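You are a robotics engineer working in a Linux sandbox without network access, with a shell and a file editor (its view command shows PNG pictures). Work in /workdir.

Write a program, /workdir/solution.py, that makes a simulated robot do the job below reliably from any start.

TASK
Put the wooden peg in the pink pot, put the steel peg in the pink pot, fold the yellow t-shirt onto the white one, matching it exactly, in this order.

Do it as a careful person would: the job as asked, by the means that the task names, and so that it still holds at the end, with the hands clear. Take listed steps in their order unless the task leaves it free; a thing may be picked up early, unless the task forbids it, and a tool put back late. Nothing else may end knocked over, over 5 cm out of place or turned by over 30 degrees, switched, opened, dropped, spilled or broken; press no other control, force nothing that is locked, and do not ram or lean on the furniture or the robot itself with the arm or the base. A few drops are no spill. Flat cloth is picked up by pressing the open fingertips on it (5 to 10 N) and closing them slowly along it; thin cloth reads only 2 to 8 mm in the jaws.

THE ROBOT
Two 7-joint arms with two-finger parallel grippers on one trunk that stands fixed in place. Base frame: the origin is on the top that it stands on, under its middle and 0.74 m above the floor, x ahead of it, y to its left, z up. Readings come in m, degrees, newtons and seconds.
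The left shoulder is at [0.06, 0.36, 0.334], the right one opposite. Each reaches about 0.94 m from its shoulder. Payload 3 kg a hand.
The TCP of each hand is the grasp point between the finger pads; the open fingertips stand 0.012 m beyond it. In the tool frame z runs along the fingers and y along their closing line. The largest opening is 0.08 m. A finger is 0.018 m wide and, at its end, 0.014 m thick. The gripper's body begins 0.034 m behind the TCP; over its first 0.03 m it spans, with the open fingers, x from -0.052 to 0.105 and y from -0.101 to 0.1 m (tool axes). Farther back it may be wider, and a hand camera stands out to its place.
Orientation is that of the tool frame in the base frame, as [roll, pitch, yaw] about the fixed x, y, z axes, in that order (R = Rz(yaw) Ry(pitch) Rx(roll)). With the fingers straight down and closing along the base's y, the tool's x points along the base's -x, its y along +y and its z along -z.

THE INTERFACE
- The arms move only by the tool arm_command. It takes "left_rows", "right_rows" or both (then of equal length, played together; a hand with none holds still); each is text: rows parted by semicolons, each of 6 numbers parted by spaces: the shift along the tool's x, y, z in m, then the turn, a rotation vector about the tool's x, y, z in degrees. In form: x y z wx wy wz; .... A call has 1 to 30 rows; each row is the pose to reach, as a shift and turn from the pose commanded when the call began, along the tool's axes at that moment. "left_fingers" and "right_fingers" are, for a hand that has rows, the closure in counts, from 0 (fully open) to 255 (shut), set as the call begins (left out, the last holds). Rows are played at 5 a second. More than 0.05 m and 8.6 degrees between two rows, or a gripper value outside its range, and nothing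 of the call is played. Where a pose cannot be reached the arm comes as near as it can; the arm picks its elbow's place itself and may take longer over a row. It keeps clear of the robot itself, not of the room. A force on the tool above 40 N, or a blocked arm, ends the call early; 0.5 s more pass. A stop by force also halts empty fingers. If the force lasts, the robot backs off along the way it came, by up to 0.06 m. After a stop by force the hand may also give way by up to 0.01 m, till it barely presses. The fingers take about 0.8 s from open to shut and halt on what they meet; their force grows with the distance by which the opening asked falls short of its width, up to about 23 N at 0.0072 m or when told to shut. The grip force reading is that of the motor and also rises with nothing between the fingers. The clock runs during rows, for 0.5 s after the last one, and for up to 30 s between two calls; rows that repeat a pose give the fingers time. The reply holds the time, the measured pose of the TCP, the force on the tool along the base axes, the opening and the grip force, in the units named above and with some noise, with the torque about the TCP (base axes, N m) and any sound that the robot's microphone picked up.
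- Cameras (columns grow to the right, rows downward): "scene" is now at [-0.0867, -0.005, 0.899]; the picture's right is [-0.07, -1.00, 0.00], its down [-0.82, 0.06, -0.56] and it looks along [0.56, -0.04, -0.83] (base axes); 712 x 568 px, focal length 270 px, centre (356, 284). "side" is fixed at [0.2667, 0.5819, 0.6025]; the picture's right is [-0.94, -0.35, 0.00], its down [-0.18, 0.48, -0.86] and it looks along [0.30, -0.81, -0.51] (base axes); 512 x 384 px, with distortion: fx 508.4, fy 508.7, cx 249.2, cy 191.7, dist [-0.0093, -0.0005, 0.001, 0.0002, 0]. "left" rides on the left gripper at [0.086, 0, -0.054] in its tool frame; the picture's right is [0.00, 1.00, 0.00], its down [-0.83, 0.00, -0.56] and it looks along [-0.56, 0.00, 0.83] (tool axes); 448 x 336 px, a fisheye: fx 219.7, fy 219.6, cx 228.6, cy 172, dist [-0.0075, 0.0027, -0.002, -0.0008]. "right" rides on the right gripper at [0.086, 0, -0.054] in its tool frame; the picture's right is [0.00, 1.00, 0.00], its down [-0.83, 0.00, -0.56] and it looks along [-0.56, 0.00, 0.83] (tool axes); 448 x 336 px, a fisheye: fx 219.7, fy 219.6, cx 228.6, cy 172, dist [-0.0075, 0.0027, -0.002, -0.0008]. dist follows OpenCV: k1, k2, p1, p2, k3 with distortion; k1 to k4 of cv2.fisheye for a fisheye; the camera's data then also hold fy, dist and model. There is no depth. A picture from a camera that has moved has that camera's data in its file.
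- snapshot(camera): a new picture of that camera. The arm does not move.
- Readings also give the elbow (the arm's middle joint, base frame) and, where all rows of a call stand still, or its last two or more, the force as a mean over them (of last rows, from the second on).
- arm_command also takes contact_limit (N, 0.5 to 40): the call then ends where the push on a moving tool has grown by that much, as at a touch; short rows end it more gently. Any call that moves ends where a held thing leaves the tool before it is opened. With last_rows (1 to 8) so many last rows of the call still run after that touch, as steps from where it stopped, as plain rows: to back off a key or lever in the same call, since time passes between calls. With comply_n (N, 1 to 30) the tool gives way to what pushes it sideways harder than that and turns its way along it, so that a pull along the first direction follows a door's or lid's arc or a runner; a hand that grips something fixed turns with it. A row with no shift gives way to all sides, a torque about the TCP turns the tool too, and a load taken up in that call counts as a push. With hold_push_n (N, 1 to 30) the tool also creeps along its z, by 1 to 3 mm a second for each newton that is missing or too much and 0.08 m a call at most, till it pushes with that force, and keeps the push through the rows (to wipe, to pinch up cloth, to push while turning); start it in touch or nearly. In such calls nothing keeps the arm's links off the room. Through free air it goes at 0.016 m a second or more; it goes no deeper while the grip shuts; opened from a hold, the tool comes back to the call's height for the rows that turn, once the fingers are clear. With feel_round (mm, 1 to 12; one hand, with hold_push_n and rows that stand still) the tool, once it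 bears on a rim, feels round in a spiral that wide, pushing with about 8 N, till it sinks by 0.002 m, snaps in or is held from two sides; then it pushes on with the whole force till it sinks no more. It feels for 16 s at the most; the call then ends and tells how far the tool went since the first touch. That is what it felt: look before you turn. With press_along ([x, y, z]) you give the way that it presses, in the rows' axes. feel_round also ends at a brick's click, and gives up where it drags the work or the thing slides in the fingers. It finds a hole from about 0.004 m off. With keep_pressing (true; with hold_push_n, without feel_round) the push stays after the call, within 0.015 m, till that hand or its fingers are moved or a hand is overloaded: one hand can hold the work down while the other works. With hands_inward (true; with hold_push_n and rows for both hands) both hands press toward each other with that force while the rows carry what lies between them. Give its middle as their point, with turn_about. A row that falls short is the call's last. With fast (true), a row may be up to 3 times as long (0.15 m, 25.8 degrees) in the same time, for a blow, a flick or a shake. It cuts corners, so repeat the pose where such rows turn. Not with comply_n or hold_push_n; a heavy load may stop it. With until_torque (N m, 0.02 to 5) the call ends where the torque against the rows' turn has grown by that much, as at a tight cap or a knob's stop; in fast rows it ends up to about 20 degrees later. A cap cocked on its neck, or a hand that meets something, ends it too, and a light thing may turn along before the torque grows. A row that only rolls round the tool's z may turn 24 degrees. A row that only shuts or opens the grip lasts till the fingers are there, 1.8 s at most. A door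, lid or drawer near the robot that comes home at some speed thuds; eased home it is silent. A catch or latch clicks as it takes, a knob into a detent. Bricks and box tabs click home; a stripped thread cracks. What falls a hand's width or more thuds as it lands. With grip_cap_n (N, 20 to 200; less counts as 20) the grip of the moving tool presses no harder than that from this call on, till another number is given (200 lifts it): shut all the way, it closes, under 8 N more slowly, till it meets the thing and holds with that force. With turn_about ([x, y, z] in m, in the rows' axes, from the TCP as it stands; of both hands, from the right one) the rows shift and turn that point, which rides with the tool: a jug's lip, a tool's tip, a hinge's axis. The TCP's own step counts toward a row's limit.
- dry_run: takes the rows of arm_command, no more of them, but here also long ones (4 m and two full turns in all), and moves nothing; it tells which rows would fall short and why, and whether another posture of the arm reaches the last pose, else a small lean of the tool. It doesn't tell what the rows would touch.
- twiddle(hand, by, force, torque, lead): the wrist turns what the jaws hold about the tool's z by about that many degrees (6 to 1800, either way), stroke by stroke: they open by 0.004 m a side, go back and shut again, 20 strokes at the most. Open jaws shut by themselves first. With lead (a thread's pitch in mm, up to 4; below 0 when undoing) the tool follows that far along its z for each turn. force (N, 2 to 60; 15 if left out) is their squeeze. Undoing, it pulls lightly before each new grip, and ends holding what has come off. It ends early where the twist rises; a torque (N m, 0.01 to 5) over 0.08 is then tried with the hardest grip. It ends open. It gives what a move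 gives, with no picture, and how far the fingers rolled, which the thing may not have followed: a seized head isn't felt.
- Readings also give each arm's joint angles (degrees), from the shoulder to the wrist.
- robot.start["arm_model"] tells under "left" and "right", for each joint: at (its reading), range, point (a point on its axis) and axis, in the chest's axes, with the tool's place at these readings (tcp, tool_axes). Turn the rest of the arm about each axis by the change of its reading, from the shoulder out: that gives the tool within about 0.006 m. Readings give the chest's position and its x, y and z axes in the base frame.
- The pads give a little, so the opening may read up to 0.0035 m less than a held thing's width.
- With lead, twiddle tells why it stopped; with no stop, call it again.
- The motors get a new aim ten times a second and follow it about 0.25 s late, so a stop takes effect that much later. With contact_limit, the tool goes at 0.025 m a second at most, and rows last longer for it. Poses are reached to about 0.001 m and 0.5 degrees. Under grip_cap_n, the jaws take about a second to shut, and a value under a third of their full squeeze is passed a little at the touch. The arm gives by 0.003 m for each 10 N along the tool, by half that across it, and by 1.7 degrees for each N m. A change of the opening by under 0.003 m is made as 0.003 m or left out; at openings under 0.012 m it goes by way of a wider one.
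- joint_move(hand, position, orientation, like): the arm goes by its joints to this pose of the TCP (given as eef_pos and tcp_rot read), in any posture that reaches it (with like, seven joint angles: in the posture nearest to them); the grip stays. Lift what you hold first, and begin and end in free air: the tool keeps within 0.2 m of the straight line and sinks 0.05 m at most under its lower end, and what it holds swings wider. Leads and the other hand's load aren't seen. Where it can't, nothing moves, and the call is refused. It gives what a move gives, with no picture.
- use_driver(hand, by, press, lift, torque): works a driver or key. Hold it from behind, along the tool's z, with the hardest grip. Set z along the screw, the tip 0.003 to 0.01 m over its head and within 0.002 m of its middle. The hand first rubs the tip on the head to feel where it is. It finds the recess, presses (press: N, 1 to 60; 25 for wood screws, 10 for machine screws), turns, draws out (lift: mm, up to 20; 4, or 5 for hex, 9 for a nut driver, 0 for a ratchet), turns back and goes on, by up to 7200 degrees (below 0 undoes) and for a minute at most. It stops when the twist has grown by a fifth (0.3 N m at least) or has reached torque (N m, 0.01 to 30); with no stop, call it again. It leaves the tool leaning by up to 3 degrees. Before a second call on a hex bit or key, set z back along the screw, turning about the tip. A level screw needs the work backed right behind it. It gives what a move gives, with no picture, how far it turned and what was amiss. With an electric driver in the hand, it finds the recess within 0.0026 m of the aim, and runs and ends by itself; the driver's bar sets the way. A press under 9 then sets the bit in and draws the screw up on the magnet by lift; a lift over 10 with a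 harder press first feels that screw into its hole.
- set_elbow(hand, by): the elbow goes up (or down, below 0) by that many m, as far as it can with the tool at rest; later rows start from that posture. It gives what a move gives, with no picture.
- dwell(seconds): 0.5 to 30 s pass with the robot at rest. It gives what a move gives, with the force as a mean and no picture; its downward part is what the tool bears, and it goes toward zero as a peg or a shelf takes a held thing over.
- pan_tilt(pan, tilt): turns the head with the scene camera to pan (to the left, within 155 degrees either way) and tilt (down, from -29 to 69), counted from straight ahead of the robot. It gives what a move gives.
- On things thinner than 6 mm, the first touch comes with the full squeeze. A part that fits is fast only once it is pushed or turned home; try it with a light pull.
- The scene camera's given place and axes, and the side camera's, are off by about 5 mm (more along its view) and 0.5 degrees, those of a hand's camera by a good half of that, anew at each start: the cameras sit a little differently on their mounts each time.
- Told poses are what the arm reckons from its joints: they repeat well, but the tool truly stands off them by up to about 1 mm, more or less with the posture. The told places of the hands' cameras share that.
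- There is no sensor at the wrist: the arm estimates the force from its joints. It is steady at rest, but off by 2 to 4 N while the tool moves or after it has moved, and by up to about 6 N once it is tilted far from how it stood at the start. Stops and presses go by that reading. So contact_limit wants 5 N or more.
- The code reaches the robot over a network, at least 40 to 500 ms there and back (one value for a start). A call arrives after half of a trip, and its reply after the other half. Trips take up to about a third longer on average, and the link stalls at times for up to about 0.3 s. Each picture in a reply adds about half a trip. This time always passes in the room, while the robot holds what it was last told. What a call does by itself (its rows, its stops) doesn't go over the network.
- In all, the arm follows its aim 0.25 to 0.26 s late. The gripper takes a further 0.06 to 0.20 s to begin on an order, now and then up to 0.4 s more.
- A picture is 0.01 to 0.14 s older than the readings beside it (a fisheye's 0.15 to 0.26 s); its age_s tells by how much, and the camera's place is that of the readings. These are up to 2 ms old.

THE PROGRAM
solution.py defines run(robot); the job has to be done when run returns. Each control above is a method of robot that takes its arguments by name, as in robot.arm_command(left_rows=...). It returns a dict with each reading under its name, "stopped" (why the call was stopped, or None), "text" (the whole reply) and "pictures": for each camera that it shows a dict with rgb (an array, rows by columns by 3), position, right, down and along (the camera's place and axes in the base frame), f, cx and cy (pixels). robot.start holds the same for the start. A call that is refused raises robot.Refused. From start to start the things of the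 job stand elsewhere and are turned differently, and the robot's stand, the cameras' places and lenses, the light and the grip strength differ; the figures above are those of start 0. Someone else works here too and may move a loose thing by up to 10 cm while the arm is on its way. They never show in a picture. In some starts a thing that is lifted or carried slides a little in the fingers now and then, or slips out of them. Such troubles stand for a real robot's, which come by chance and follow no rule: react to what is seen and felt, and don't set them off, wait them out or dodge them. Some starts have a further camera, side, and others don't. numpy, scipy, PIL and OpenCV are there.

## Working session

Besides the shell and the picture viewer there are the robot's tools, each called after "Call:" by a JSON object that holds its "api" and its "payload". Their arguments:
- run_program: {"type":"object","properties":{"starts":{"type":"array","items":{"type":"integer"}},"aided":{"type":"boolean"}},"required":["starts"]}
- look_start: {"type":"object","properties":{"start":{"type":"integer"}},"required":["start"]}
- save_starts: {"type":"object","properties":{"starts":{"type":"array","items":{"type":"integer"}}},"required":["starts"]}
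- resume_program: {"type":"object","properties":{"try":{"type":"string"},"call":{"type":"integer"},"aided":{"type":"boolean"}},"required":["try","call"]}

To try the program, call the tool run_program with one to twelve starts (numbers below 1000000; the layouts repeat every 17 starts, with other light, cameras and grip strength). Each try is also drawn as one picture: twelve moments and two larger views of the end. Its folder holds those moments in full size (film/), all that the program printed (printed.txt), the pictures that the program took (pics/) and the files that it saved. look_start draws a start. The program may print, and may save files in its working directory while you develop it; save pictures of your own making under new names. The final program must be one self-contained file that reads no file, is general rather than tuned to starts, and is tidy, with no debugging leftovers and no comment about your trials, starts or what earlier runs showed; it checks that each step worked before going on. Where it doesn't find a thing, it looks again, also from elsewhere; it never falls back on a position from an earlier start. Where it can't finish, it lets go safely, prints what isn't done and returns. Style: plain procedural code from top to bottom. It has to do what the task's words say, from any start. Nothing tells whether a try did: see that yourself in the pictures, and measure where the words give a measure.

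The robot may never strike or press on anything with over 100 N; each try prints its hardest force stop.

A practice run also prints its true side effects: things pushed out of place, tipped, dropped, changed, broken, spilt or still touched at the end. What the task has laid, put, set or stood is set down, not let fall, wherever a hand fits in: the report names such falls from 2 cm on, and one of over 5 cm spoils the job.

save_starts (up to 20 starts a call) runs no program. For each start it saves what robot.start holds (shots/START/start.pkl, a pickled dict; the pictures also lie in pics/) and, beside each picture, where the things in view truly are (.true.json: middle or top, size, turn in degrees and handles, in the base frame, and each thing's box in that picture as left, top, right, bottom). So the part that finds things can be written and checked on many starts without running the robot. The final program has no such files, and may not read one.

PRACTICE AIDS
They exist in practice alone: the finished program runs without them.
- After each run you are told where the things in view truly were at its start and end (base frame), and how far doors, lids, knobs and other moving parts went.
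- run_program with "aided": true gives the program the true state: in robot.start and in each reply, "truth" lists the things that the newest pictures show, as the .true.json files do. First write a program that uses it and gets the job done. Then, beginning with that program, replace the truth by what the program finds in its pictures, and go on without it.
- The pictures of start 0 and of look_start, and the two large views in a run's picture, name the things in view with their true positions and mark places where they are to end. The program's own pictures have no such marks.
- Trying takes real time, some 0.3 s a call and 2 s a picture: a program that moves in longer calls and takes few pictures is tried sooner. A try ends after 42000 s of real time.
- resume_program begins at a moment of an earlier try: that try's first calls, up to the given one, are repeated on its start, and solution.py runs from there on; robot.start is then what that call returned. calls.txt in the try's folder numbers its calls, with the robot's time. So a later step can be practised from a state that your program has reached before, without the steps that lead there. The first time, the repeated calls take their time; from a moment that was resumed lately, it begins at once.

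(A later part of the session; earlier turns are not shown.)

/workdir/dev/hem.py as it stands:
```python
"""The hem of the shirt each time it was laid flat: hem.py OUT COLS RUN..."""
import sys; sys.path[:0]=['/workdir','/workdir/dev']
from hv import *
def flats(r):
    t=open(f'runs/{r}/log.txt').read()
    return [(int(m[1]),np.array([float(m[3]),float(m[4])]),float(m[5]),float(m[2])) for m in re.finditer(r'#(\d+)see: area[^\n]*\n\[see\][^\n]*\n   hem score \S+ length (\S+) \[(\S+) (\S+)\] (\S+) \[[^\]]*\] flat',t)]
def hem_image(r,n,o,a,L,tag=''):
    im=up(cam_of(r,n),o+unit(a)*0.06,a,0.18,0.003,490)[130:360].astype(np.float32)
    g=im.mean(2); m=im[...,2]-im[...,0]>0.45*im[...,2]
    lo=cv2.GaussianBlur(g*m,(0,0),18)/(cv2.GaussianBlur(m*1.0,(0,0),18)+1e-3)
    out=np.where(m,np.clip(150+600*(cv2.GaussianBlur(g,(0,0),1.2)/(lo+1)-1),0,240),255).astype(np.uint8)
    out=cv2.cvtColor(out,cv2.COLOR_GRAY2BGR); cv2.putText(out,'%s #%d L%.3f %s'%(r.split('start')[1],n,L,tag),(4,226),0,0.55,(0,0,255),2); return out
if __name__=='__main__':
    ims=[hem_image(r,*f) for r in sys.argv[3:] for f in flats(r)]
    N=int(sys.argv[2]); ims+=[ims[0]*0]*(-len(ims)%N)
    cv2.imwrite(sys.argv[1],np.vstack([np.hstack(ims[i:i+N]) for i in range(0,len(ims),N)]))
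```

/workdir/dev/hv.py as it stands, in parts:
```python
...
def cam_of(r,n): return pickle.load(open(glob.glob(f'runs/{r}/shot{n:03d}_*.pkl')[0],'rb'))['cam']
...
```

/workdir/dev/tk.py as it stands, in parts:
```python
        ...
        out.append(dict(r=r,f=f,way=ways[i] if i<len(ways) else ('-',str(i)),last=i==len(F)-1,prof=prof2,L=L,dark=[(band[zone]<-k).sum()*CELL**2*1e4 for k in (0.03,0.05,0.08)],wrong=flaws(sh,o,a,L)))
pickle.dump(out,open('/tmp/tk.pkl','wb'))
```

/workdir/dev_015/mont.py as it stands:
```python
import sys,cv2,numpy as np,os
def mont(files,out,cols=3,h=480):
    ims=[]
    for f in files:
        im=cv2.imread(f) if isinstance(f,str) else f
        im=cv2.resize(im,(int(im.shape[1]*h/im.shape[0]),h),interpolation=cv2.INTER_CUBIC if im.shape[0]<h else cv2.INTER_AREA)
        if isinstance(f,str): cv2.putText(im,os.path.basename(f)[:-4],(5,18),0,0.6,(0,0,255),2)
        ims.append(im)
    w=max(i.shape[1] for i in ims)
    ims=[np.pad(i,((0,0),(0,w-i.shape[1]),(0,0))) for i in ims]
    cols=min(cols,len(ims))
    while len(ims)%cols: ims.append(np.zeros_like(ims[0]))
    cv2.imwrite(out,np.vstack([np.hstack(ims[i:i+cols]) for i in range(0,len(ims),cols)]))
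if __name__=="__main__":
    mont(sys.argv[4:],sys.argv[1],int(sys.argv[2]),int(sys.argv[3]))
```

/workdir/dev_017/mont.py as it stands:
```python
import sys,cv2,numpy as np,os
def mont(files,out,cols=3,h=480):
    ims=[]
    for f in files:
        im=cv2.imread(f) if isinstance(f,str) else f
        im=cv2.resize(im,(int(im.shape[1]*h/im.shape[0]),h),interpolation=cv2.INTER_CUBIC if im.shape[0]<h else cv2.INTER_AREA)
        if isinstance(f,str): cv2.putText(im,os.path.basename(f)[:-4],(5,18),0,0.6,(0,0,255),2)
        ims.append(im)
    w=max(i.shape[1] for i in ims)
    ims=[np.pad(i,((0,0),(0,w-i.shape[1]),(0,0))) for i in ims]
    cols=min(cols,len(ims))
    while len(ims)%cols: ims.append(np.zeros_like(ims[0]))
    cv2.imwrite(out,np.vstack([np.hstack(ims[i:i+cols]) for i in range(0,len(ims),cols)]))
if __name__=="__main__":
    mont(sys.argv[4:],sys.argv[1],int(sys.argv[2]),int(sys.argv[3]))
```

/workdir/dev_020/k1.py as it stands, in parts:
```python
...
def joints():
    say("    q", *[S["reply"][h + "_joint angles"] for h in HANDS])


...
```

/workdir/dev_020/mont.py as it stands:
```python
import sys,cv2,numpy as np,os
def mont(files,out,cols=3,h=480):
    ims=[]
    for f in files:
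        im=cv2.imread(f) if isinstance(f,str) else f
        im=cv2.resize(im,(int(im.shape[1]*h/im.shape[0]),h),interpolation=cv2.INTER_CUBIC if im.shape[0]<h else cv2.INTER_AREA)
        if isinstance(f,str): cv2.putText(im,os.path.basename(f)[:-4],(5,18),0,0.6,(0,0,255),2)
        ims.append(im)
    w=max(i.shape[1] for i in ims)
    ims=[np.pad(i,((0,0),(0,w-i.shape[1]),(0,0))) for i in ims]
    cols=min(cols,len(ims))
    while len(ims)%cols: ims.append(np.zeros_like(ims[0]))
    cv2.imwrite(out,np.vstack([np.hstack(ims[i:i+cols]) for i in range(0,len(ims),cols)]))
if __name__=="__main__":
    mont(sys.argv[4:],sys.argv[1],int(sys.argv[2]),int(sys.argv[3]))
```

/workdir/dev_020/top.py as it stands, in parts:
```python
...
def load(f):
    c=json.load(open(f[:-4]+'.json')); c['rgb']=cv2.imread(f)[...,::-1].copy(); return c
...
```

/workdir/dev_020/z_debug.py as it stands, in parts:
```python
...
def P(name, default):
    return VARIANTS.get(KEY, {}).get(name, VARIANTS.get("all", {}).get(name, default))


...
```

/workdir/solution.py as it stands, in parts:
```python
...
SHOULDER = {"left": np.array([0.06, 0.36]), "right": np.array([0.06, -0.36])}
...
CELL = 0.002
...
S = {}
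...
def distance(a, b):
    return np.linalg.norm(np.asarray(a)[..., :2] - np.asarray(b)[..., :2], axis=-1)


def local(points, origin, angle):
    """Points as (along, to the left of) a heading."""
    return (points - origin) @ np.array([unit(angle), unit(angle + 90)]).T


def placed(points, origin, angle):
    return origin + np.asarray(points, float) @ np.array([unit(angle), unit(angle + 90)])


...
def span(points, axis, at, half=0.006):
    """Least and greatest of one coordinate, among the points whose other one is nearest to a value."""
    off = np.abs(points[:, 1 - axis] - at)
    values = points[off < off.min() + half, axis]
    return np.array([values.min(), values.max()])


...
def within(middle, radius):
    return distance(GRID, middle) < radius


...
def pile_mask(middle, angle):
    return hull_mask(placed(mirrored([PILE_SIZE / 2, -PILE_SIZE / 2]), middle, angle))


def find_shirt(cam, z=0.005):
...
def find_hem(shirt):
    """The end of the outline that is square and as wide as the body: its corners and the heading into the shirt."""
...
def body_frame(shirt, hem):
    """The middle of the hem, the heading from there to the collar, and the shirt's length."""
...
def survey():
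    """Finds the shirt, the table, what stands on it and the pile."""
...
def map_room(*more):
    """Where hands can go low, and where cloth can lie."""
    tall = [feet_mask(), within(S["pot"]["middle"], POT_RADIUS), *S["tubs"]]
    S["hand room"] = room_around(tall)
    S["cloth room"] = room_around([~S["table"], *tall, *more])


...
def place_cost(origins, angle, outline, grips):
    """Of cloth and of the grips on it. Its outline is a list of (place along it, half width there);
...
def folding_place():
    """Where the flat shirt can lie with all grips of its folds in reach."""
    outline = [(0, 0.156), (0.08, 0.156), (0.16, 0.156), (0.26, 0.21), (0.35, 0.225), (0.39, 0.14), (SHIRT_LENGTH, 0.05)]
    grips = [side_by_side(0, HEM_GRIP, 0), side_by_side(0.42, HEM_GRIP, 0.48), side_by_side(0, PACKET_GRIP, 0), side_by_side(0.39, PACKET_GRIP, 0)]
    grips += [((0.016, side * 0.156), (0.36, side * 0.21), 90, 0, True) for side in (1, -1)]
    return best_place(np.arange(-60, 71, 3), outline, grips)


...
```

View /workdir/v/m.png

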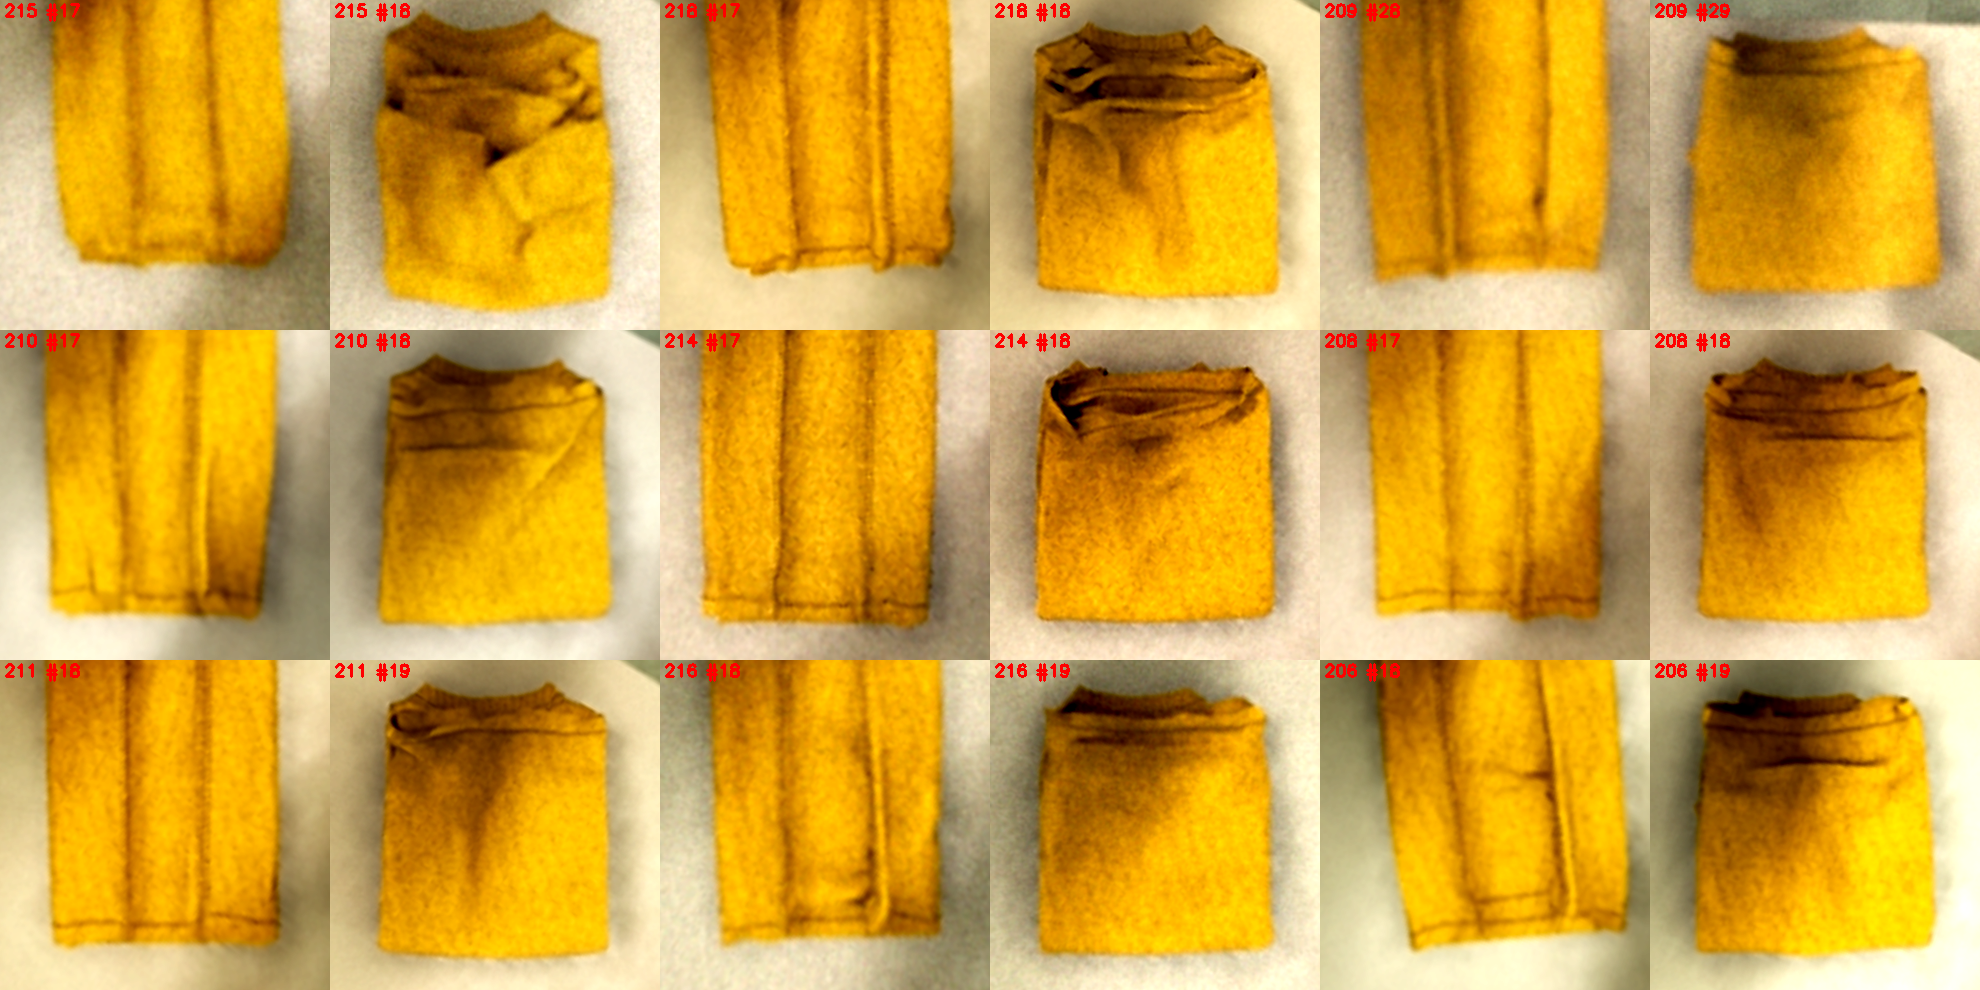

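```bash
cd /workdir; cat > dev/tk2.py <<'E'
import sys; sys.path[:0]=['/workdir','/workdir/dev']
from hem import *
import solution as so
so.say=lambda *a:None
S['near']=within(np.array([0.3,0]),0.65)
out=pickle.load(open('/tmp/tk.pkl','rb'))
for o in out:
    cam=cam_of(o['r'],o['f'][0]); sh=find_shirt(cam)
    org,a,L=body_frame(sh,find_hem(sh)); p=local(sh['points'],org,a)
    edge=lambda t,w: 0.03-((np.abs(p[:,1]-t)<w)&(p[:,0]<0.03)).sum()*CELL**2/(2*w)
    lo,hi=span(p,1,0.02)
    c=[edge(lo+0.014,0.008),edge(hi-0.014,0.008)]
    ts=np.linspace(lo+0.014,hi-0.014,8)
    d=np.array([edge(t,0.02) for t in ts[1:-1]])-np.linspace(*c,8)[1:-1]
    o['t2']=d.mean()*1000; o['t3']=d.max()*1000
    o['im']=hem_image(o['r'],o['f'][0],org,a,L,'w%s m%.1f x%.1f'%(o['way'][0],o['t2'],o['t3']))[90:]
pickle.dump(out,open('/tmp/tk2.pkl','wb'))
out.sort(key=lambda o:-o['t2'])
ims=[o['im'] for o in out[:44]]
cv2.imwrite('v/m.png',np.vstack([np.hstack(ims[i:i+4]) for i in range(0,len(ims),4)]))
print(len(out),[round(o['t2'],1) for o in out])
E
python3 dev/tk2.py
```

```text
90 [np.float64(8.1), np.float64(7.5), np.float64(7.3), np.float64(6.4), np.float64(6.2), np.float64(5.8), np.float64(4.5), np.float64(4.2), np.float64(4.1), np.float64(3.9), np.float64(3.2), np.float64(2.8), np.float64(2.7), np.float64(2.6), np.float64(2.4), np.float64(2.2), np.float64(2.2), np.float64(2.2), np.float64(2.1), np.float64(1.8), np.float64(1.8), np.float64(1.7), np.float64(1.4), np.float64(1.4), np.float64(1.2), np.float64(1.1), np.float64(1.1), np.float64(1.1), np.float64(1.1), np.float64(1.0), np.float64(1.0), np.float64(1.0), np.float64(0.8), np.float64(0.7), np.float64(0.7), np.float64(0.7), np.float64(0.6), np.float64(0.5), np.float64(0.5), np.float64(0.5), np.float64(0.4), np.float64(0.4), np.float64(0.4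), np.float64(0.3), np.float64(0.3), np.float64(0.2), np.float64(0.2), np.float64(0.2), np.float64(0.1), np.float64(-0.0), np.float64(-0.2), np.float64(-0.2), np.float64(-0.3), np.float64(-0.3), np.float64(-0.3), np.float64(-0.3), np.float64(-0.4), np.float64(-0.4), np.float64(-0.5), np.float64(-0.6), np.float64(-0.6), np.float64(-0.7), np.float64(-1.0), np.float64(-1.1), np.float64(-1.3), np.float64(-1.4), np.float64(-1.5), np.float64(-1.5), np.float64(-1.5), np.float64(-1.5), np.float64(-1.6), np.float64(-1.6), np.float64(-1.7), np.float64(-1.8), np.float64(-2.0), np.float64(-2.0), np.float64(-2.1), np.float64(-2.1), np.float64(-2.6), np.float64(-2.6), np.float64(-2.8), np.float64(-2.8), np.float64(-2.9), np.float64(-3.2), np.float64(-3.6), np.float64(-3.6), np.float64(-3.8), np.float64(-3.8), np.float64(-5.8), np.float64(-7.4)]
```

View /workdir/v/m.png

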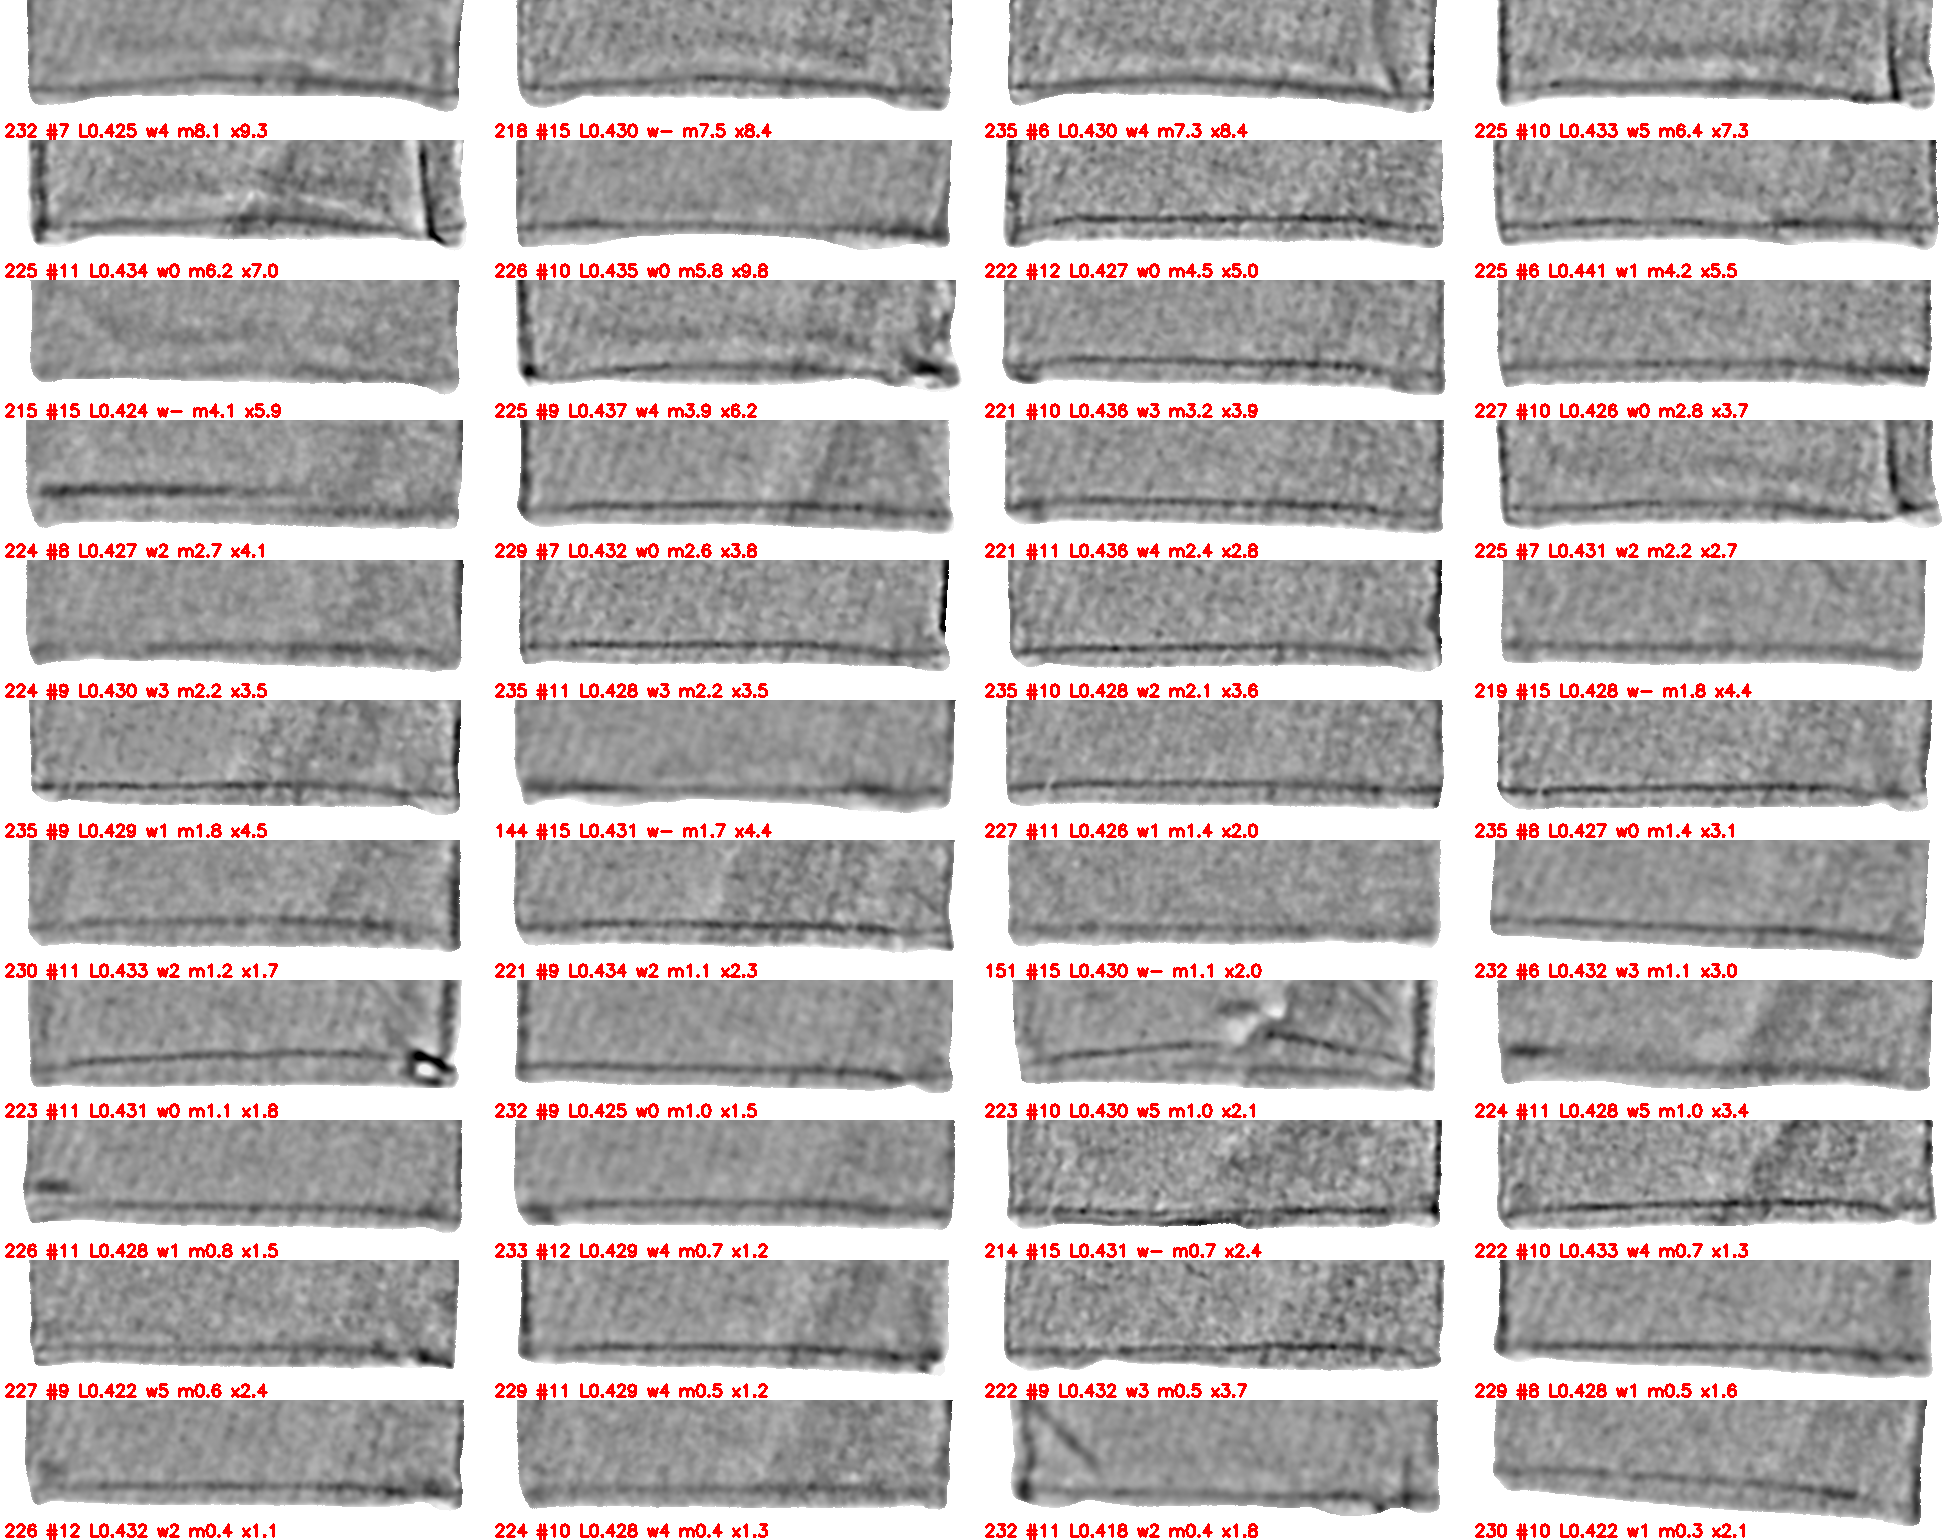

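```bash
cd /workdir; cat dev/t18.py; grep -h -m3 "place" runs/021_start2*/log.txt | head -40 | cut -c1-60 | paste - - - 
```

```text
import sys,pickle,glob,json,os; sys.path[:0]=['/workdir','/workdir/dev']
runs=[os.path.abspath(r) for r in sys.argv[1:]]
os.chdir('/tmp')
import solution as M
from solution import *
M.say=lambda *a:None
from mont import mont
ims=[]
for r in runs:
    cams=[pickle.load(open(f,'rb'))['cam'] for f in sorted(glob.glob(f'{r}/shot*.pkl'))[:2]]; it=iter(cams*3)
    M.travel=lambda *a:True; M.snap=lambda h: next(it)
    cs=survey(); S['pot']=[p for p in map(find_pot,cs) if p][0]
    map_room(pile_mask(S["pile"]["middle"], S["pile"]["angle"]))
    got={}
    bp=M.best_place
    def spy(angles,outline,grips,*a): got.update(outline=outline,grips=grips); return bp(angles,outline,grips,*a)
    M.best_place=spy; o,a=folding_place(); M.best_place=bp
    print(r[-12:],o.round(3),a,'outline',[round(float(place_cost(o,a,[x],[])),4) for x in got['outline']],'grips',[round(float(place_cost(o,a,[],[g])),4) for g in got['grips']])
    if r[-3:] in('151','134','100'):
      for an in range(-60,91,10):
        o2,_=bp([an],got['outline'],got['grips']); print('   ',an,o2.round(2),round(float(place_cost(o2,an,got['outline'],got['grips'])),4))
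    v=top_view(cams[0],0)[0][...,::-1].astype(np.uint8).copy()
    cv2.drawContours(v,cv2.findContours((S['cloth room']>0).astype(np.uint8),1,1)[0],-1,(0,0,255),1)
    pts=SHIRT_OUTLINE+[(s,-t) for s,t in SHIRT_OUTLINE[::-1]]
    cv2.polylines(v,[np.stack(cells(placed(pts,o,a))[::-1],-1).astype(np.int32)],True,(0,160,0),2)
    for h in HANDS:
        for rr in (0.345,0.76): cv2.circle(v,tuple(map(int,cells(SHOULDER[h])[::-1])),int(rr/CELL),(255,0,0),1)
    ims.append(np.ascontiguousarray(v[::-1,::-1][100:560,100:700]))
mont(ims,'/workdir/v/m.png',2,600)
   place [0.630 0.170] -5 cost 0.0053	   place [0.270 -0.040] 24 cost 0.0106	   place [0.440 0.000] 90 cost 0.0052
   place [0.630 0.190] -5 cost 0.0048	   place [0.280 -0.080] 33 cost 0.0069	   place [0.370 -0.080] 16 cost 0.0020
   place [0.660 0.200] 0 cost 0.0035	   place [0.290 -0.010] 3 cost 0.0103	   place [0.440 0.000] 90 cost 0.0052
   place [0.640 0.160] -5 cost 0.0040	   place [0.270 -0.070] 30 cost 0.0079	   place [0.320 -0.080] 24 cost 0.0017
   place [0.650 0.120] 0 cost 0.0050	   place [0.280 -0.070] 33 cost 0.0070	   place [0.340 -0.070] 27 cost 0.0015
   place [0.630 0.160] -5 cost 0.0052	   place [0.270 -0.060] 27 cost 0.0100	   place [0.440 0.000] 90 cost 0.0052
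   place [0.640 0.100] 0 cost 0.0055	   place [0.260 -0.070] 39 cost 0.0079	   place [0.290 -0.090] 40 cost 0.0019
   place [0.630 0.170] -5 cost 0.0053	   place [0.280 -0.070] 33 cost 0.0070	   place [0.340 -0.030] 29 cost 0.0011
   place [0.630 0.150] -5 cost 0.0053	   place [0.270 -0.070] 30 cost 0.0086	   place [0.440 0.000] 90 cost 0.0052
   place [0.640 0.070] 0 cost 0.0054	   place [0.280 -0.080] 33 cost 0.0070	   place [0.270 -0.070] 35 cost 0.0023
   place [0.470 0.040] -45 cost 0.0168	   place [0.210 0.000] 45 cost 0.0547	   place [0.310 0.030] 43 cost 0.0020
   place [0.640 0.170] -5 cost 0.0039	   place [0.270 -0.070] 33 cost 0.0075	   place [0.440 0.000] 90 cost 0.0052
```

```bash
cd /workdir; cat > dev/t19.py <<'E'
import sys,pickle,glob,json,os; sys.path[:0]=['/workdir','/workdir/dev']
runs=[os.path.abspath(r) for r in sys.argv[1:]]
os.chdir('/tmp')
import solution as M
from solution import *
M.say=lambda *a:None
for r in runs:
    cams=[pickle.load(open(f,'rb'))['cam'] for f in sorted(glob.glob(f'{r}/shot*.pkl'))[:2]]; it=iter(cams*3)
    M.travel=lambda *a:True; M.snap=lambda h: next(it)
    cs=survey(); S['pot']=[p for p in map(find_pot,cs) if p][0]
    map_room(pile_mask(S["pile"]["middle"], S["pile"]["angle"]))
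    for near,w in ((0.345,2),(0.38,2),(0.38,6)):
        def reach_cost(hand, places, z=0.0):
            radius = distance(places, SHOULDER[hand])
            nearest, farthest = (near, 0.76) if z < 0.1 else (0.27, 0.785 - 0.25 * (z - 0.15) ** 2)
            return 0.02 * (radius - 0.55) ** 2 + w * np.maximum(0, nearest - radius) ** 2 + 6 * np.maximum(0, radius - farthest) ** 2
        M.reach_cost=reach_cost
        got={}; bp=M.best_place
        def spy(angles,outline,grips,*a): got.update(outline=outline,grips=grips); return bp(angles,outline,grips,*a)
        M.best_place=spy; o,a=folding_place(); M.best_place=bp
        rr=lambda h,s,t: '%.2f'%distance(placed([s,t],o,a),SHOULDER[h])
        print(r[-3:],near,w,o.round(2),a,'pot',S['pot']['middle'].round(2),'hem',rr('left',0,.147),rr('right',0,-.147),'half',rr('left',0,.071),rr('right',0,-.071),'sleeve',rr('left',.36,-.21),'end',rr('left',.39,.071),rr('right',.39,-.071),'out',[round(float(1e3*place_cost(o,a,[x],[])),1) for x in got['outline']],'g',[round(float(1e3*place_cost(o,a,[],[g])),1) for g in got['grips']])
E
python3 dev/t19.py runs/021_start{206,208,209,210,213,214,215,216,218,220}
```

```text
206 0.345 2 [ 0.27 -0.04] 24.0 pot [ 0.47 -0.27] hem 0.31 0.33 half 0.38 0.35 sleeve 0.77 end 0.57 0.72 out [0.0, 0.0, 0.0, 0.0, 0.0, 0.0, 0.0] g [5.1, 0.8, 1.4, 0.6, 0.2, 2.5]
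206 0.38 2 [ 0.28 -0.04] 27.0 pot [ 0.47 -0.27] hem 0.31 0.34 half 0.39 0.36 sleeve 0.76 end 0.56 0.74 out [0.0, 0.0, 0.0, 0.0, 0.0, 0.0, 0.0] g [13.4, 1.0, 2.1, 0.7, 0.3, 5.7]
206 0.38 6 [ 0.28 -0.05] 36.0 pot [ 0.47 -0.27] hem 0.32 0.36 half 0.40 0.36 sleeve 0.73 end 0.51 0.75 out [0.0, 0.0, 0.0, 0.0, 0.1, 0.0, 0.0] g [26.3, 4.3, 2.8, 0.8, 0.7, 9.3]
208 0.345 2 [ 0.28 -0.08] 33.0 pot [ 0.51 -0.23] hem 0.35 0.34 half 0.42 0.34 sleeve 0.76 end 0.54 0.73 out [0.0, 0.0, 0.0, 0.0, 0.0, 0.0, 0.0] g [1.8, 0.9, 1.3, 0.6, 0.6, 1.9]
208 0.38 2 [ 0.28 -0.08] 36.0 pot [ 0.51 -0.23] hem 0.35 0.35 half 0.42 0.34 sleeve 0.75 end 0.52 0.73 out [0.0, 0.0, 0.0, 0.0, 0.0, 0.0, 0.0] g [5.5, 1.2, 3.8, 0.7, 0.7, 3.4]
208 0.38 6 [ 0.29 -0.08] 36.0 pot [ 0.51 -0.23] hem 0.35 0.36 half 0.43 0.35 sleeve 0.76 end 0.53 0.74 out [0.0, 0.0, 0.0, 0.0, 1.2, 0.0, 0.0] g [9.2, 2.3, 6.1, 0.7, 0.7, 5.3]
209 0.345 2 [ 0.29 -0.01] 3.0 pot [ 0.47 -0.25] hem 0.32 0.31 half 0.38 0.36 sleeve 0.82 end 0.68 0.69 out [0.0, 0.0, 0.0, 0.0, 0.0, 0.0, 0.4] g [5.3, 0.7, 1.3, 0.7, 0.4, 1.5]
209 0.38 2 [ 0.3  -0.04] 15.0 pot [ 0.47 -0.25] hem 0.33 0.33 half 0.40 0.36 sleeve 0.82 end 0.64 0.73 out [0.0, 0.0, 0.0, 0.0, 0.0, 0.0, 1.8] g [11.1, 0.9, 1.9, 0.8, 0.0, 6.8]
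209 0.38 6 [ 0.3  -0.05] 18.0 pot [ 0.47 -0.25] hem 0.33 0.33 half 0.41 0.36 sleeve 0.82 end 0.63 0.73 out [0.0, 0.0, 0.0, 0.0, 0.0, 0.0, 0.8] g [25.6, 0.9, 4.4, 0.8, 0.0, 9.7]
210 0.345 2 [ 0.27 -0.07] 30.0 pot [ 0.49 -0.22] hem 0.33 0.33 half 0.41 0.34 sleeve 0.76 end 0.54 0.72 out [0.0, 0.0, 0.0, 0.0, 0.0, 0.0, 0.0] g [2.7, 0.8, 1.5, 0.6, 0.5, 1.8]
210 0.38 2 [ 0.28 -0.06] 30.0 pot [ 0.49 -0.22] hem 0.33 0.34 half 0.40 0.35 sleeve 0.76 end 0.55 0.73 out [0.0, 0.0, 0.0, 0.0, 0.0, 0.0, 0.0] g [9.5, 1.0, 3.1, 0.7, 0.4, 4.2]
210 0.38 6 [ 0.29 -0.07] 33.0 pot [ 0.49 -0.22] hem 0.34 0.35 half 0.42 0.35 sleeve 0.77 end 0.54 0.74 out [0.0, 0.0, 0.0, 0.0, 0.0, 0.0, 0.0] g [14.9, 2.1, 5.2, 0.7, 0.5, 9.0]
213 0.345 2 [ 0.27 -0.06] 27.0 pot [ 0.47 -0.22] hem 0.32 0.32 half 0.40 0.34 sleeve 0.77 end 0.56 0.72 out [0.0, 0.0, 0.0, 0.0, 0.0, 0.0, 0.0] g [3.6, 0.8, 1.4, 0.6, 0.4, 3.5]
213 0.38 2 [ 0.28 -0.03] 24.0 pot [ 0.47 -0.22] hem 0.30 0.34 half 0.38 0.36 sleeve 0.77 end 0.57 0.74 out [0.0, 0.0, 0.0, 0.0, 0.0, 0.0, 0.0] g [15.7, 0.9, 1.8, 0.7, 0.2, 5.5]
213 0.38 6 [0.3  0.07] -30.0 pot [ 0.47 -0.22] hem 0.35 0.35 half 0.36 0.42 sleeve 0.79 end 0.75 0.57 out [0.0, 0.0, 0.0, 6.1, 5.4, 1.2, 0.0] g [11.2, 2.4, 4.0, 0.9, 6.5, 9.5]
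214 0.345 2 [ 0.26 -0.06] 36.0 pot [ 0.49 -0.18] hem 0.32 0.34 half 0.40 0.34 sleeve 0.72 end 0.49 0.73 out [0.0, 0.0, 0.0, 0.0, 0.0, 0.0, 0.0] g [2.9, 1.0, 1.4, 0.7, 0.8, 1.4]
214 0.38 2 [ 0.27 -0.06] 36.0 pot [ 0.49 -0.18] hem 0.33 0.35 half 0.40 0.35 sleeve 0.73 end 0.50 0.74 out [0.0, 0.0, 0.0, 0.0, 0.0, 0.0, 0.0] g [9.9, 1.5, 3.1, 0.8, 0.8, 2.4]
214 0.38 6 [ 0.28 -0.08] 39.0 pot [ 0.49 -0.18] hem 0.35 0.35 half 0.42 0.35 sleeve 0.74 end 0.50 0.74 out [0.0, 1.7, 0.0, 0.0, 0.1, 0.0, 0.0] g [15.1, 2.0, 7.6, 0.8, 1.4, 3.6]
215 0.345 2 [ 0.28 -0.07] 33.0 pot [ 0.51 -0.18] hem 0.34 0.34 half 0.41 0.35 sleeve 0.76 end 0.53 0.73 out [0.0, 0.0, 0.0, 0.0, 0.1, 0.0, 0.0] g [1.8, 1.1, 1.2, 0.7, 0.6, 1.6]
215 0.38 2 [ 0.28 -0.08] 39.0 pot [ 0.51 -0.18] hem 0.35 0.35 half 0.42 0.35 sleeve 0.74 end 0.50 0.74 out [0.0, 0.0, 0.0, 0.0, 0.0, 0.0, 0.0] g [4.7, 2.0, 3.3, 0.8, 1.1, 1.6]
215 0.38 6 [ 0.29 -0.08] 39.0 pot [ 0.51 -0.18] hem 0.35 0.36 half 0.43 0.35 sleeve 0.74 end 0.51 0.74 out [0.0, 0.0, 0.0, 0.0, 1.2, 0.0, 0.0] g [7.7, 3.6, 4.8, 0.8, 0.8, 2.1]
216 0.345 2 [ 0.27 -0.06] 27.0 pot [ 0.48 -0.23] hem 0.32 0.32 half 0.40 0.34 sleeve 0.77 end 0.56 0.72 out [0.0, 0.0, 0.0, 0.0, 0.0, 0.0, 0.0] g [3.4, 0.8, 1.4, 0.6, 0.4, 2.5]
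216 0.38 2 [ 0.28 -0.05] 27.0 pot [ 0.48 -0.23] hem 0.32 0.34 half 0.39 0.35 sleeve 0.77 end 0.56 0.73 out [0.0, 0.0, 0.0, 0.0, 0.0, 0.0, 0.0] g [11.8, 0.9, 2.7, 0.7, 0.3, 5.6]
216 0.38 6 [ 0.29 -0.06] 30.0 pot [ 0.48 -0.23] hem 0.33 0.35 half 0.41 0.36 sleeve 0.77 end 0.56 0.74 out [0.0, 0.0, 0.0, 0.0, 1.2, 0.1, 0.0] g [20.8, 1.8, 4.4, 0.7, 0.4, 12.3]
218 0.345 2 [ 0.28 -0.08] 33.0 pot [ 0.52 -0.23] hem 0.35 0.34 half 0.42 0.34 sleeve 0.76 end 0.54 0.73 out [0.0, 0.0, 0.0, 0.0, 0.1, 0.0, 0.0] g [1.8, 0.9, 1.3, 0.6, 0.6, 1.7]
218 0.38 2 [ 0.28 -0.08] 36.0 pot [ 0.52 -0.23] hem 0.35 0.35 half 0.42 0.34 sleeve 0.75 end 0.52 0.73 out [0.0, 0.0, 0.0, 0.0, 0.1, 0.0, 0.0] g [5.5, 1.2, 3.8, 0.7, 0.7, 2.5]
218 0.38 6 [ 0.29 -0.09] 39.0 pot [ 0.52 -0.23] hem 0.36 0.36 half 0.44 0.35 sleeve 0.75 end 0.51 0.74 out [0.0, 0.0, 0.0, 0.0, 1.2, 0.0, 0.0] g [6.1, 2.4, 6.9, 0.7, 0.9, 5.3]
220 0.345 2 [ 0.27 -0.07] 33.0 pot [ 0.49 -0.21] hem 0.33 0.33 half 0.41 0.34 sleeve 0.75 end 0.52 0.73 out [0.0, 0.0, 0.0, 0.0, 0.0, 0.0, 0.0] g [2.2, 0.9, 1.4, 0.6, 0.6, 1.8]
220 0.38 2 [ 0.28 -0.07] 33.0 pot [ 0.49 -0.21] hem 0.34 0.34 half 0.41 0.35 sleeve 0.76 end 0.53 0.73 out [0.0, 0.0, 0.0, 0.0, 0.0, 0.0, 0.0] g [7.8, 1.1, 3.5, 0.7, 0.6, 3.5]
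220 0.38 6 [ 0.29 -0.08] 36.0 pot [ 0.49 -0.21] hem 0.35 0.36 half 0.43 0.35 sleeve 0.76 end 0.53 0.74 out [0.0, 0.0, 0.0, 0.0, 0.1, 0.0, 0.0] g [11.5, 2.3, 6.1, 0.7, 0.7, 7.1]
```

```bash
cd /workdir; head -8 runs/024_start2/joints.txt; python3 - <<'E'
import glob,re,numpy as np
for f in sorted(glob.glob('/workdir/runs/021_*/joints.txt')):
    L=open(f).read().strip().split('\n'); P=[]
    for l in L:
        a=l.split('|'); P.append([np.array([float(x) for x in s.split()[1:] if x!='q']) for s in a[1:]])
    for i,(l,r) in enumerate(P):
        if np.hypot(*(l-r)[:2])<0.16 and l[2]<0.06 and P[i-1][0][2]>0.15:
            s=lambda p:'%3.0f %4.0f %4.0f'%(p[8],p[10],p[11])
            print(f.split('start')[1][:3],'r %.2f %.2f'%(np.hypot(l[0]-.06,l[1]-.36),np.hypot(r[0]-.06,r[1]+.36)),'above L',s(P[i-1][0]),'R',s(P[i-1][1]),'| low L',s(l),'R',s(r),'| shut L',s(P[i+1][0]),'R',s(P[i+1][1]),'| next L',s(P[i+2][0]),'R',s(P[i+2][1]))
E
```

```text
1.6 | l 0.478 0.323 0.300 -0 0 -0 q 10 -20 -5 145 -2 55 6 | r 0.478 -0.323 0.300 -0 -0 0 q 4 -20 1 145 1 55 5
5.5 | l 0.198 0.050 0.182 -62 -1 -1 q 48 -21 21 165 14 36 -6 | r 0.296 -0.116 0.182 118 1 1 q 42 -20 5 165 5 36 -76
6.9 | l 0.198 0.050 0.028 -62 -0 0 q 53 16 5 162 -31 3 27 | r 0.296 -0.116 0.028 118 -0 0 q 43 15 0 164 -10 1 -65
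8.4 | l 0.198 0.049 0.012 -62 -0 -0 q 58 20 -0 161 -33 -0 29 | r 0.296 -0.116 0.013 118 -0 0 q 44 19 -1 162 -10 -1 -64
9.5 | l 0.202 0.052 0.012 -62 -0 -0 q 57 20 -0 161 -34 -1 28 | r 0.301 -0.113 0.013 118 -0 0 q 44 19 -0 162 -10 -1 -64
10.6 | l 0.199 0.050 0.028 -62 0 0 q 55 16 3 162 -32 2 28 | r 0.297 -0.116 0.028 118 -0 0 q 43 15 1 164 -10 1 -64
12.2 | l 0.198 0.050 0.012 -62 0 0 q 60 20 -2 161 -34 -1 30 | r 0.297 -0.116 0.012 118 -0 0 q 44 19 -1 162 -11 -1 -64
13.6 | l 0.211 0.057 0.012 -62 0 0 q 58 20 -2 161 -35 -1 28 | r 0.309 -0.109 0.013 118 -0 0 q 42 20 0 160 -11 0 -65
206 r 0.36 0.34 above L  19    9   53 R   2    1   44 | low L   2  -28    2 R  -1  -12   -1 | shut L   3  -28    2 R   0  -12    1 | next L  10  -13   22 R   6   -8   43
206 r 0.41 0.54 above L   1    0   35 R  13   -3   40 | low L   1   -6    6 R   8  -14   21 | shut L   3   -6    9 R   9  -13   23 | next L   6  -10   16 R   6  -10   17
206 r 0.48 0.49 above L   0   -0   36 R  10    0   37 | low L   0   -1   14 R   5  -11   15 | shut L   1   -1   16 R   6  -10   18 | next L 127  -42   75 R  22   -6   62
208 r 0.43 0.32 above L  17    9   35 R  -1   -1   45 | low L   7  -20    9 R  -2  -10   -3 | shut L   7  -20    9 R  -1  -10   -2 | next L   8  -10   22 R   6   -7   42
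208 r 0.45 0.54 above L   2    0   35 R   9   -2   41 | low L   1   -5   11 R   7  -11   20 | shut L   2   -5   12 R   8  -11   23 | next L   4   -7   15 R   4   -9    7
208 r 0.48 0.40 above L  17    4   36 R   2    1   35 | low L   8  -17   14 R   2  -10    5 | shut L   9  -16   16 R   4   -9    8 | next L 126  -42   70 R  21   -6   59
209 r 0.36 0.36 above L -23  -12   49 R  31   17   47 | low L  -4   26    2 R  11  -50    5 | shut L  -5   28    4 R  13  -48    6 | next L   2   -2   36 R  25  -29   42
209 r 0.51 0.52 above L   9   -0   37 R  10   -1   38 | low L   5  -10   17 R   4   -8   18 | shut L   6   -9   19 R   5   -8   20 | next L   8  -13   16 R   3   -6   11
209 r 0.49 0.43 above L   9    1   36 R   2    0   35 | low L   6  -12   15 R   2   -6    9 | shut L   7  -12   17 R   3   -6   11 | next L 127  -39   66 R  17   -4   59
210 r 0.41 0.31 above L -17  -10   38 R   1    0   50 | low L  -7   23    7 R  -4  -15   -4 | shut L  -7   23    7 R  -3  -15   -3 | next L   5   -6   22 R   8  -10   40
210 r 0.44 0.53 above L  29   13   36 R  15   -3   40 | low L  16  -32   13 R   9  -15   19 | shut L  17  -30   14 R  10  -14   22 | next L  19  -32   14 R   5  -18    4
210 r 0.44 0.37 above L  32   16   36 R  10    5   35 | low L  17  -34   13 R   2  -23    2 | shut L  17  -34   14 R   6  -21    6 | next L  -2   -1   56 R  29  -10   61
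211 r 0.41 0.33 above L  -0   -0   35 R -16   -9   42 | low L  -0   -0    7 R   2   14   -2 | shut L  -0   -0    6 R   1   14   -1 | next L  17  -23   23 R  -9   11   44
211 r 0.44 0.54 above L   1    0   35 R -13    4   41 | low L   1   -4   10 R  -6   10   20 | shut L   2   -4   11 R  -6    9   23 | next L   3   -6   11 R  -5   14    6
211 r 0.45 0.39 above L   3    1   35 R -21   -8   35 | low L   0   -2   10 R  -4   16    4 | shut L   0   -2   10 R  -5   15    8 | next L -22  -15   61 R  -7    4   63
213 r 0.39 0.34 above L  21   11   45 R -24  -13   44 | low L   6  -27    5 R   2   28   -1 | shut L   4  -20    4 R  -1   27    1 | next L   7    0   32 R -25   13   40
213 r 0.42 0.49 above L  12    7   36 R  14   -0   38 | low L   6  -18    8 R   9  -16   15 | shut L   6  -17    9 R  10  -16   19 | next L   8  -18   10 R   5  -17    5
213 r 0.43 0.37 above L  12    6   35 R  11    7   35 | low L   6  -17    9 R   3  -24    2 | shut L   7  -17   10 R   6  -22    6 | next L  -9   -6   65 R  31   -8   67
214 r 0.42 0.32 above L   2    1   35 R  -0    0   43 | low L   0   -3    8 R  -2  -10   -4 | shut L   1   -3    7 R  -0  -11   -2 | next L   2   -4   16 R   7   -8   43
214 r 0.41 0.55 above L   1    1   35 R  11   -3   41 | low L   0   -4    7 R   8  -13   21 | shut L   1   -4    8 R   9  -13   24 | next L   2   -4   10 R   3  -20    3
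214 r 0.44 0.36 above L  10    4   35 R   1    0   35 | low L   2   -7   10 R   1   -9    1 | shut L   3   -6   10 R   2   -9    4 | next L -27  -18   58 R  16   -5   60
215 r 0.42 0.34 above L  25   15   36 R  -0   -1   40 | low L   9  -27    9 R  -1   -8   -2 | shut L  10  -27    9 R   1   -8    0 | next L   6   -9   19 R   6   -7   44
215 r 0.42 0.53 above L   1    1   35 R  11   -2   40 | low L   0   -4    8 R   7  -11   19 | shut L   1   -4    8 R   7  -11   22 | next L   2   -6    8 R   5  -12   10
215 r 0.41 0.42 above L   2    1   35 R   8    2   35 | low L   0   -5    8 R   5  -14    8 | shut L   1   -5    8 R   6  -13   11 | next L -28  -16   74 R  20   -0   74
216 r 0.40 0.33 above L  23   13   42 R -10   -6   44 | low L   8  -29    7 R   0    4   -3 | shut L   9  -29    7 R   0    3   -1 | next L  17  -23   22 R  -6    7   43
216 r 0.42 0.53 above L   1    0   35 R  -7    2   40 | low L   0   -4    8 R  -3    5   19 | shut L   1   -4    9 R  -3    4   22 | next L   4   -7   11 R  -2    7    5
216 r 0.44 0.38 above L   4    2   35 R -16   -8   35 | low L   0   -4   10 R  -3   12    3 | shut L   1   -4   10 R  -4   11    6 | next L -18  -12   58 R  -5    2   61
218 r 0.42 0.33 above L  -1   -1   34 R -27  -16   42 | low L  -1    1   12 R  -1   16    1 | shut L  -1    1   12 R  -2   15    2 | next L  -1    1   14 R  -5   13    5
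218 r 0.43 0.53 above L  26   12   36 R -12    2   40 | low L  13  -30   11 R  -6    9   19 | shut L  14  -30   12 R  -6    9   21 | next L  14  -32   10 R  -1   10    2
218 r 0.40 0.35 above L -13   -7   39 R -16  -10   36 | low L  -5   14    7 R  -1   13    0 | shut L  -5   14    6 R  -3   16    3 | next L -40  -27   62 R -11    3   60
219 r 0.32 0.37 above L   2    0   64 R  -9   -5   35 | low L  -1   -1   -4 R  -0    2    3 | shut L  -2   -2   -5 R  -0    2    4 | next L -133  -71   22 R  -4    4   50
219 r 0.34 0.45 above L   7    3   60 R  -3    0   36 | low L  -2  -12   -0 R   2   -3   10 | shut L  -1  -13   -1 R   0   -1   13 | next L -71  -44   68 R  -4    3   60
220 r 0.41 0.32 above L  26   16   36 R   0    0   43 | low L  11  -31    9 R  -3  -14   -3 | shut L  11  -31    9 R   0  -14   -1 | next L   8  -11   18 R   7   -9   43
220 r 0.42 0.53 above L   1    1   35 R  13   -4   41 | low L   0   -3    7 R   8  -13   20 | shut L   1   -3    8 R   8  -13   22 | next L   0   -1    8 R   4  -21    4
220 r 0.41 0.36 above L   4    3   36 R  12    6   35 | low L   0   -6    7 R   2  -27    1 | shut L   2   -6    7 R   6  -25    4 | next L -28  -19   59 R  30  -11   61
```

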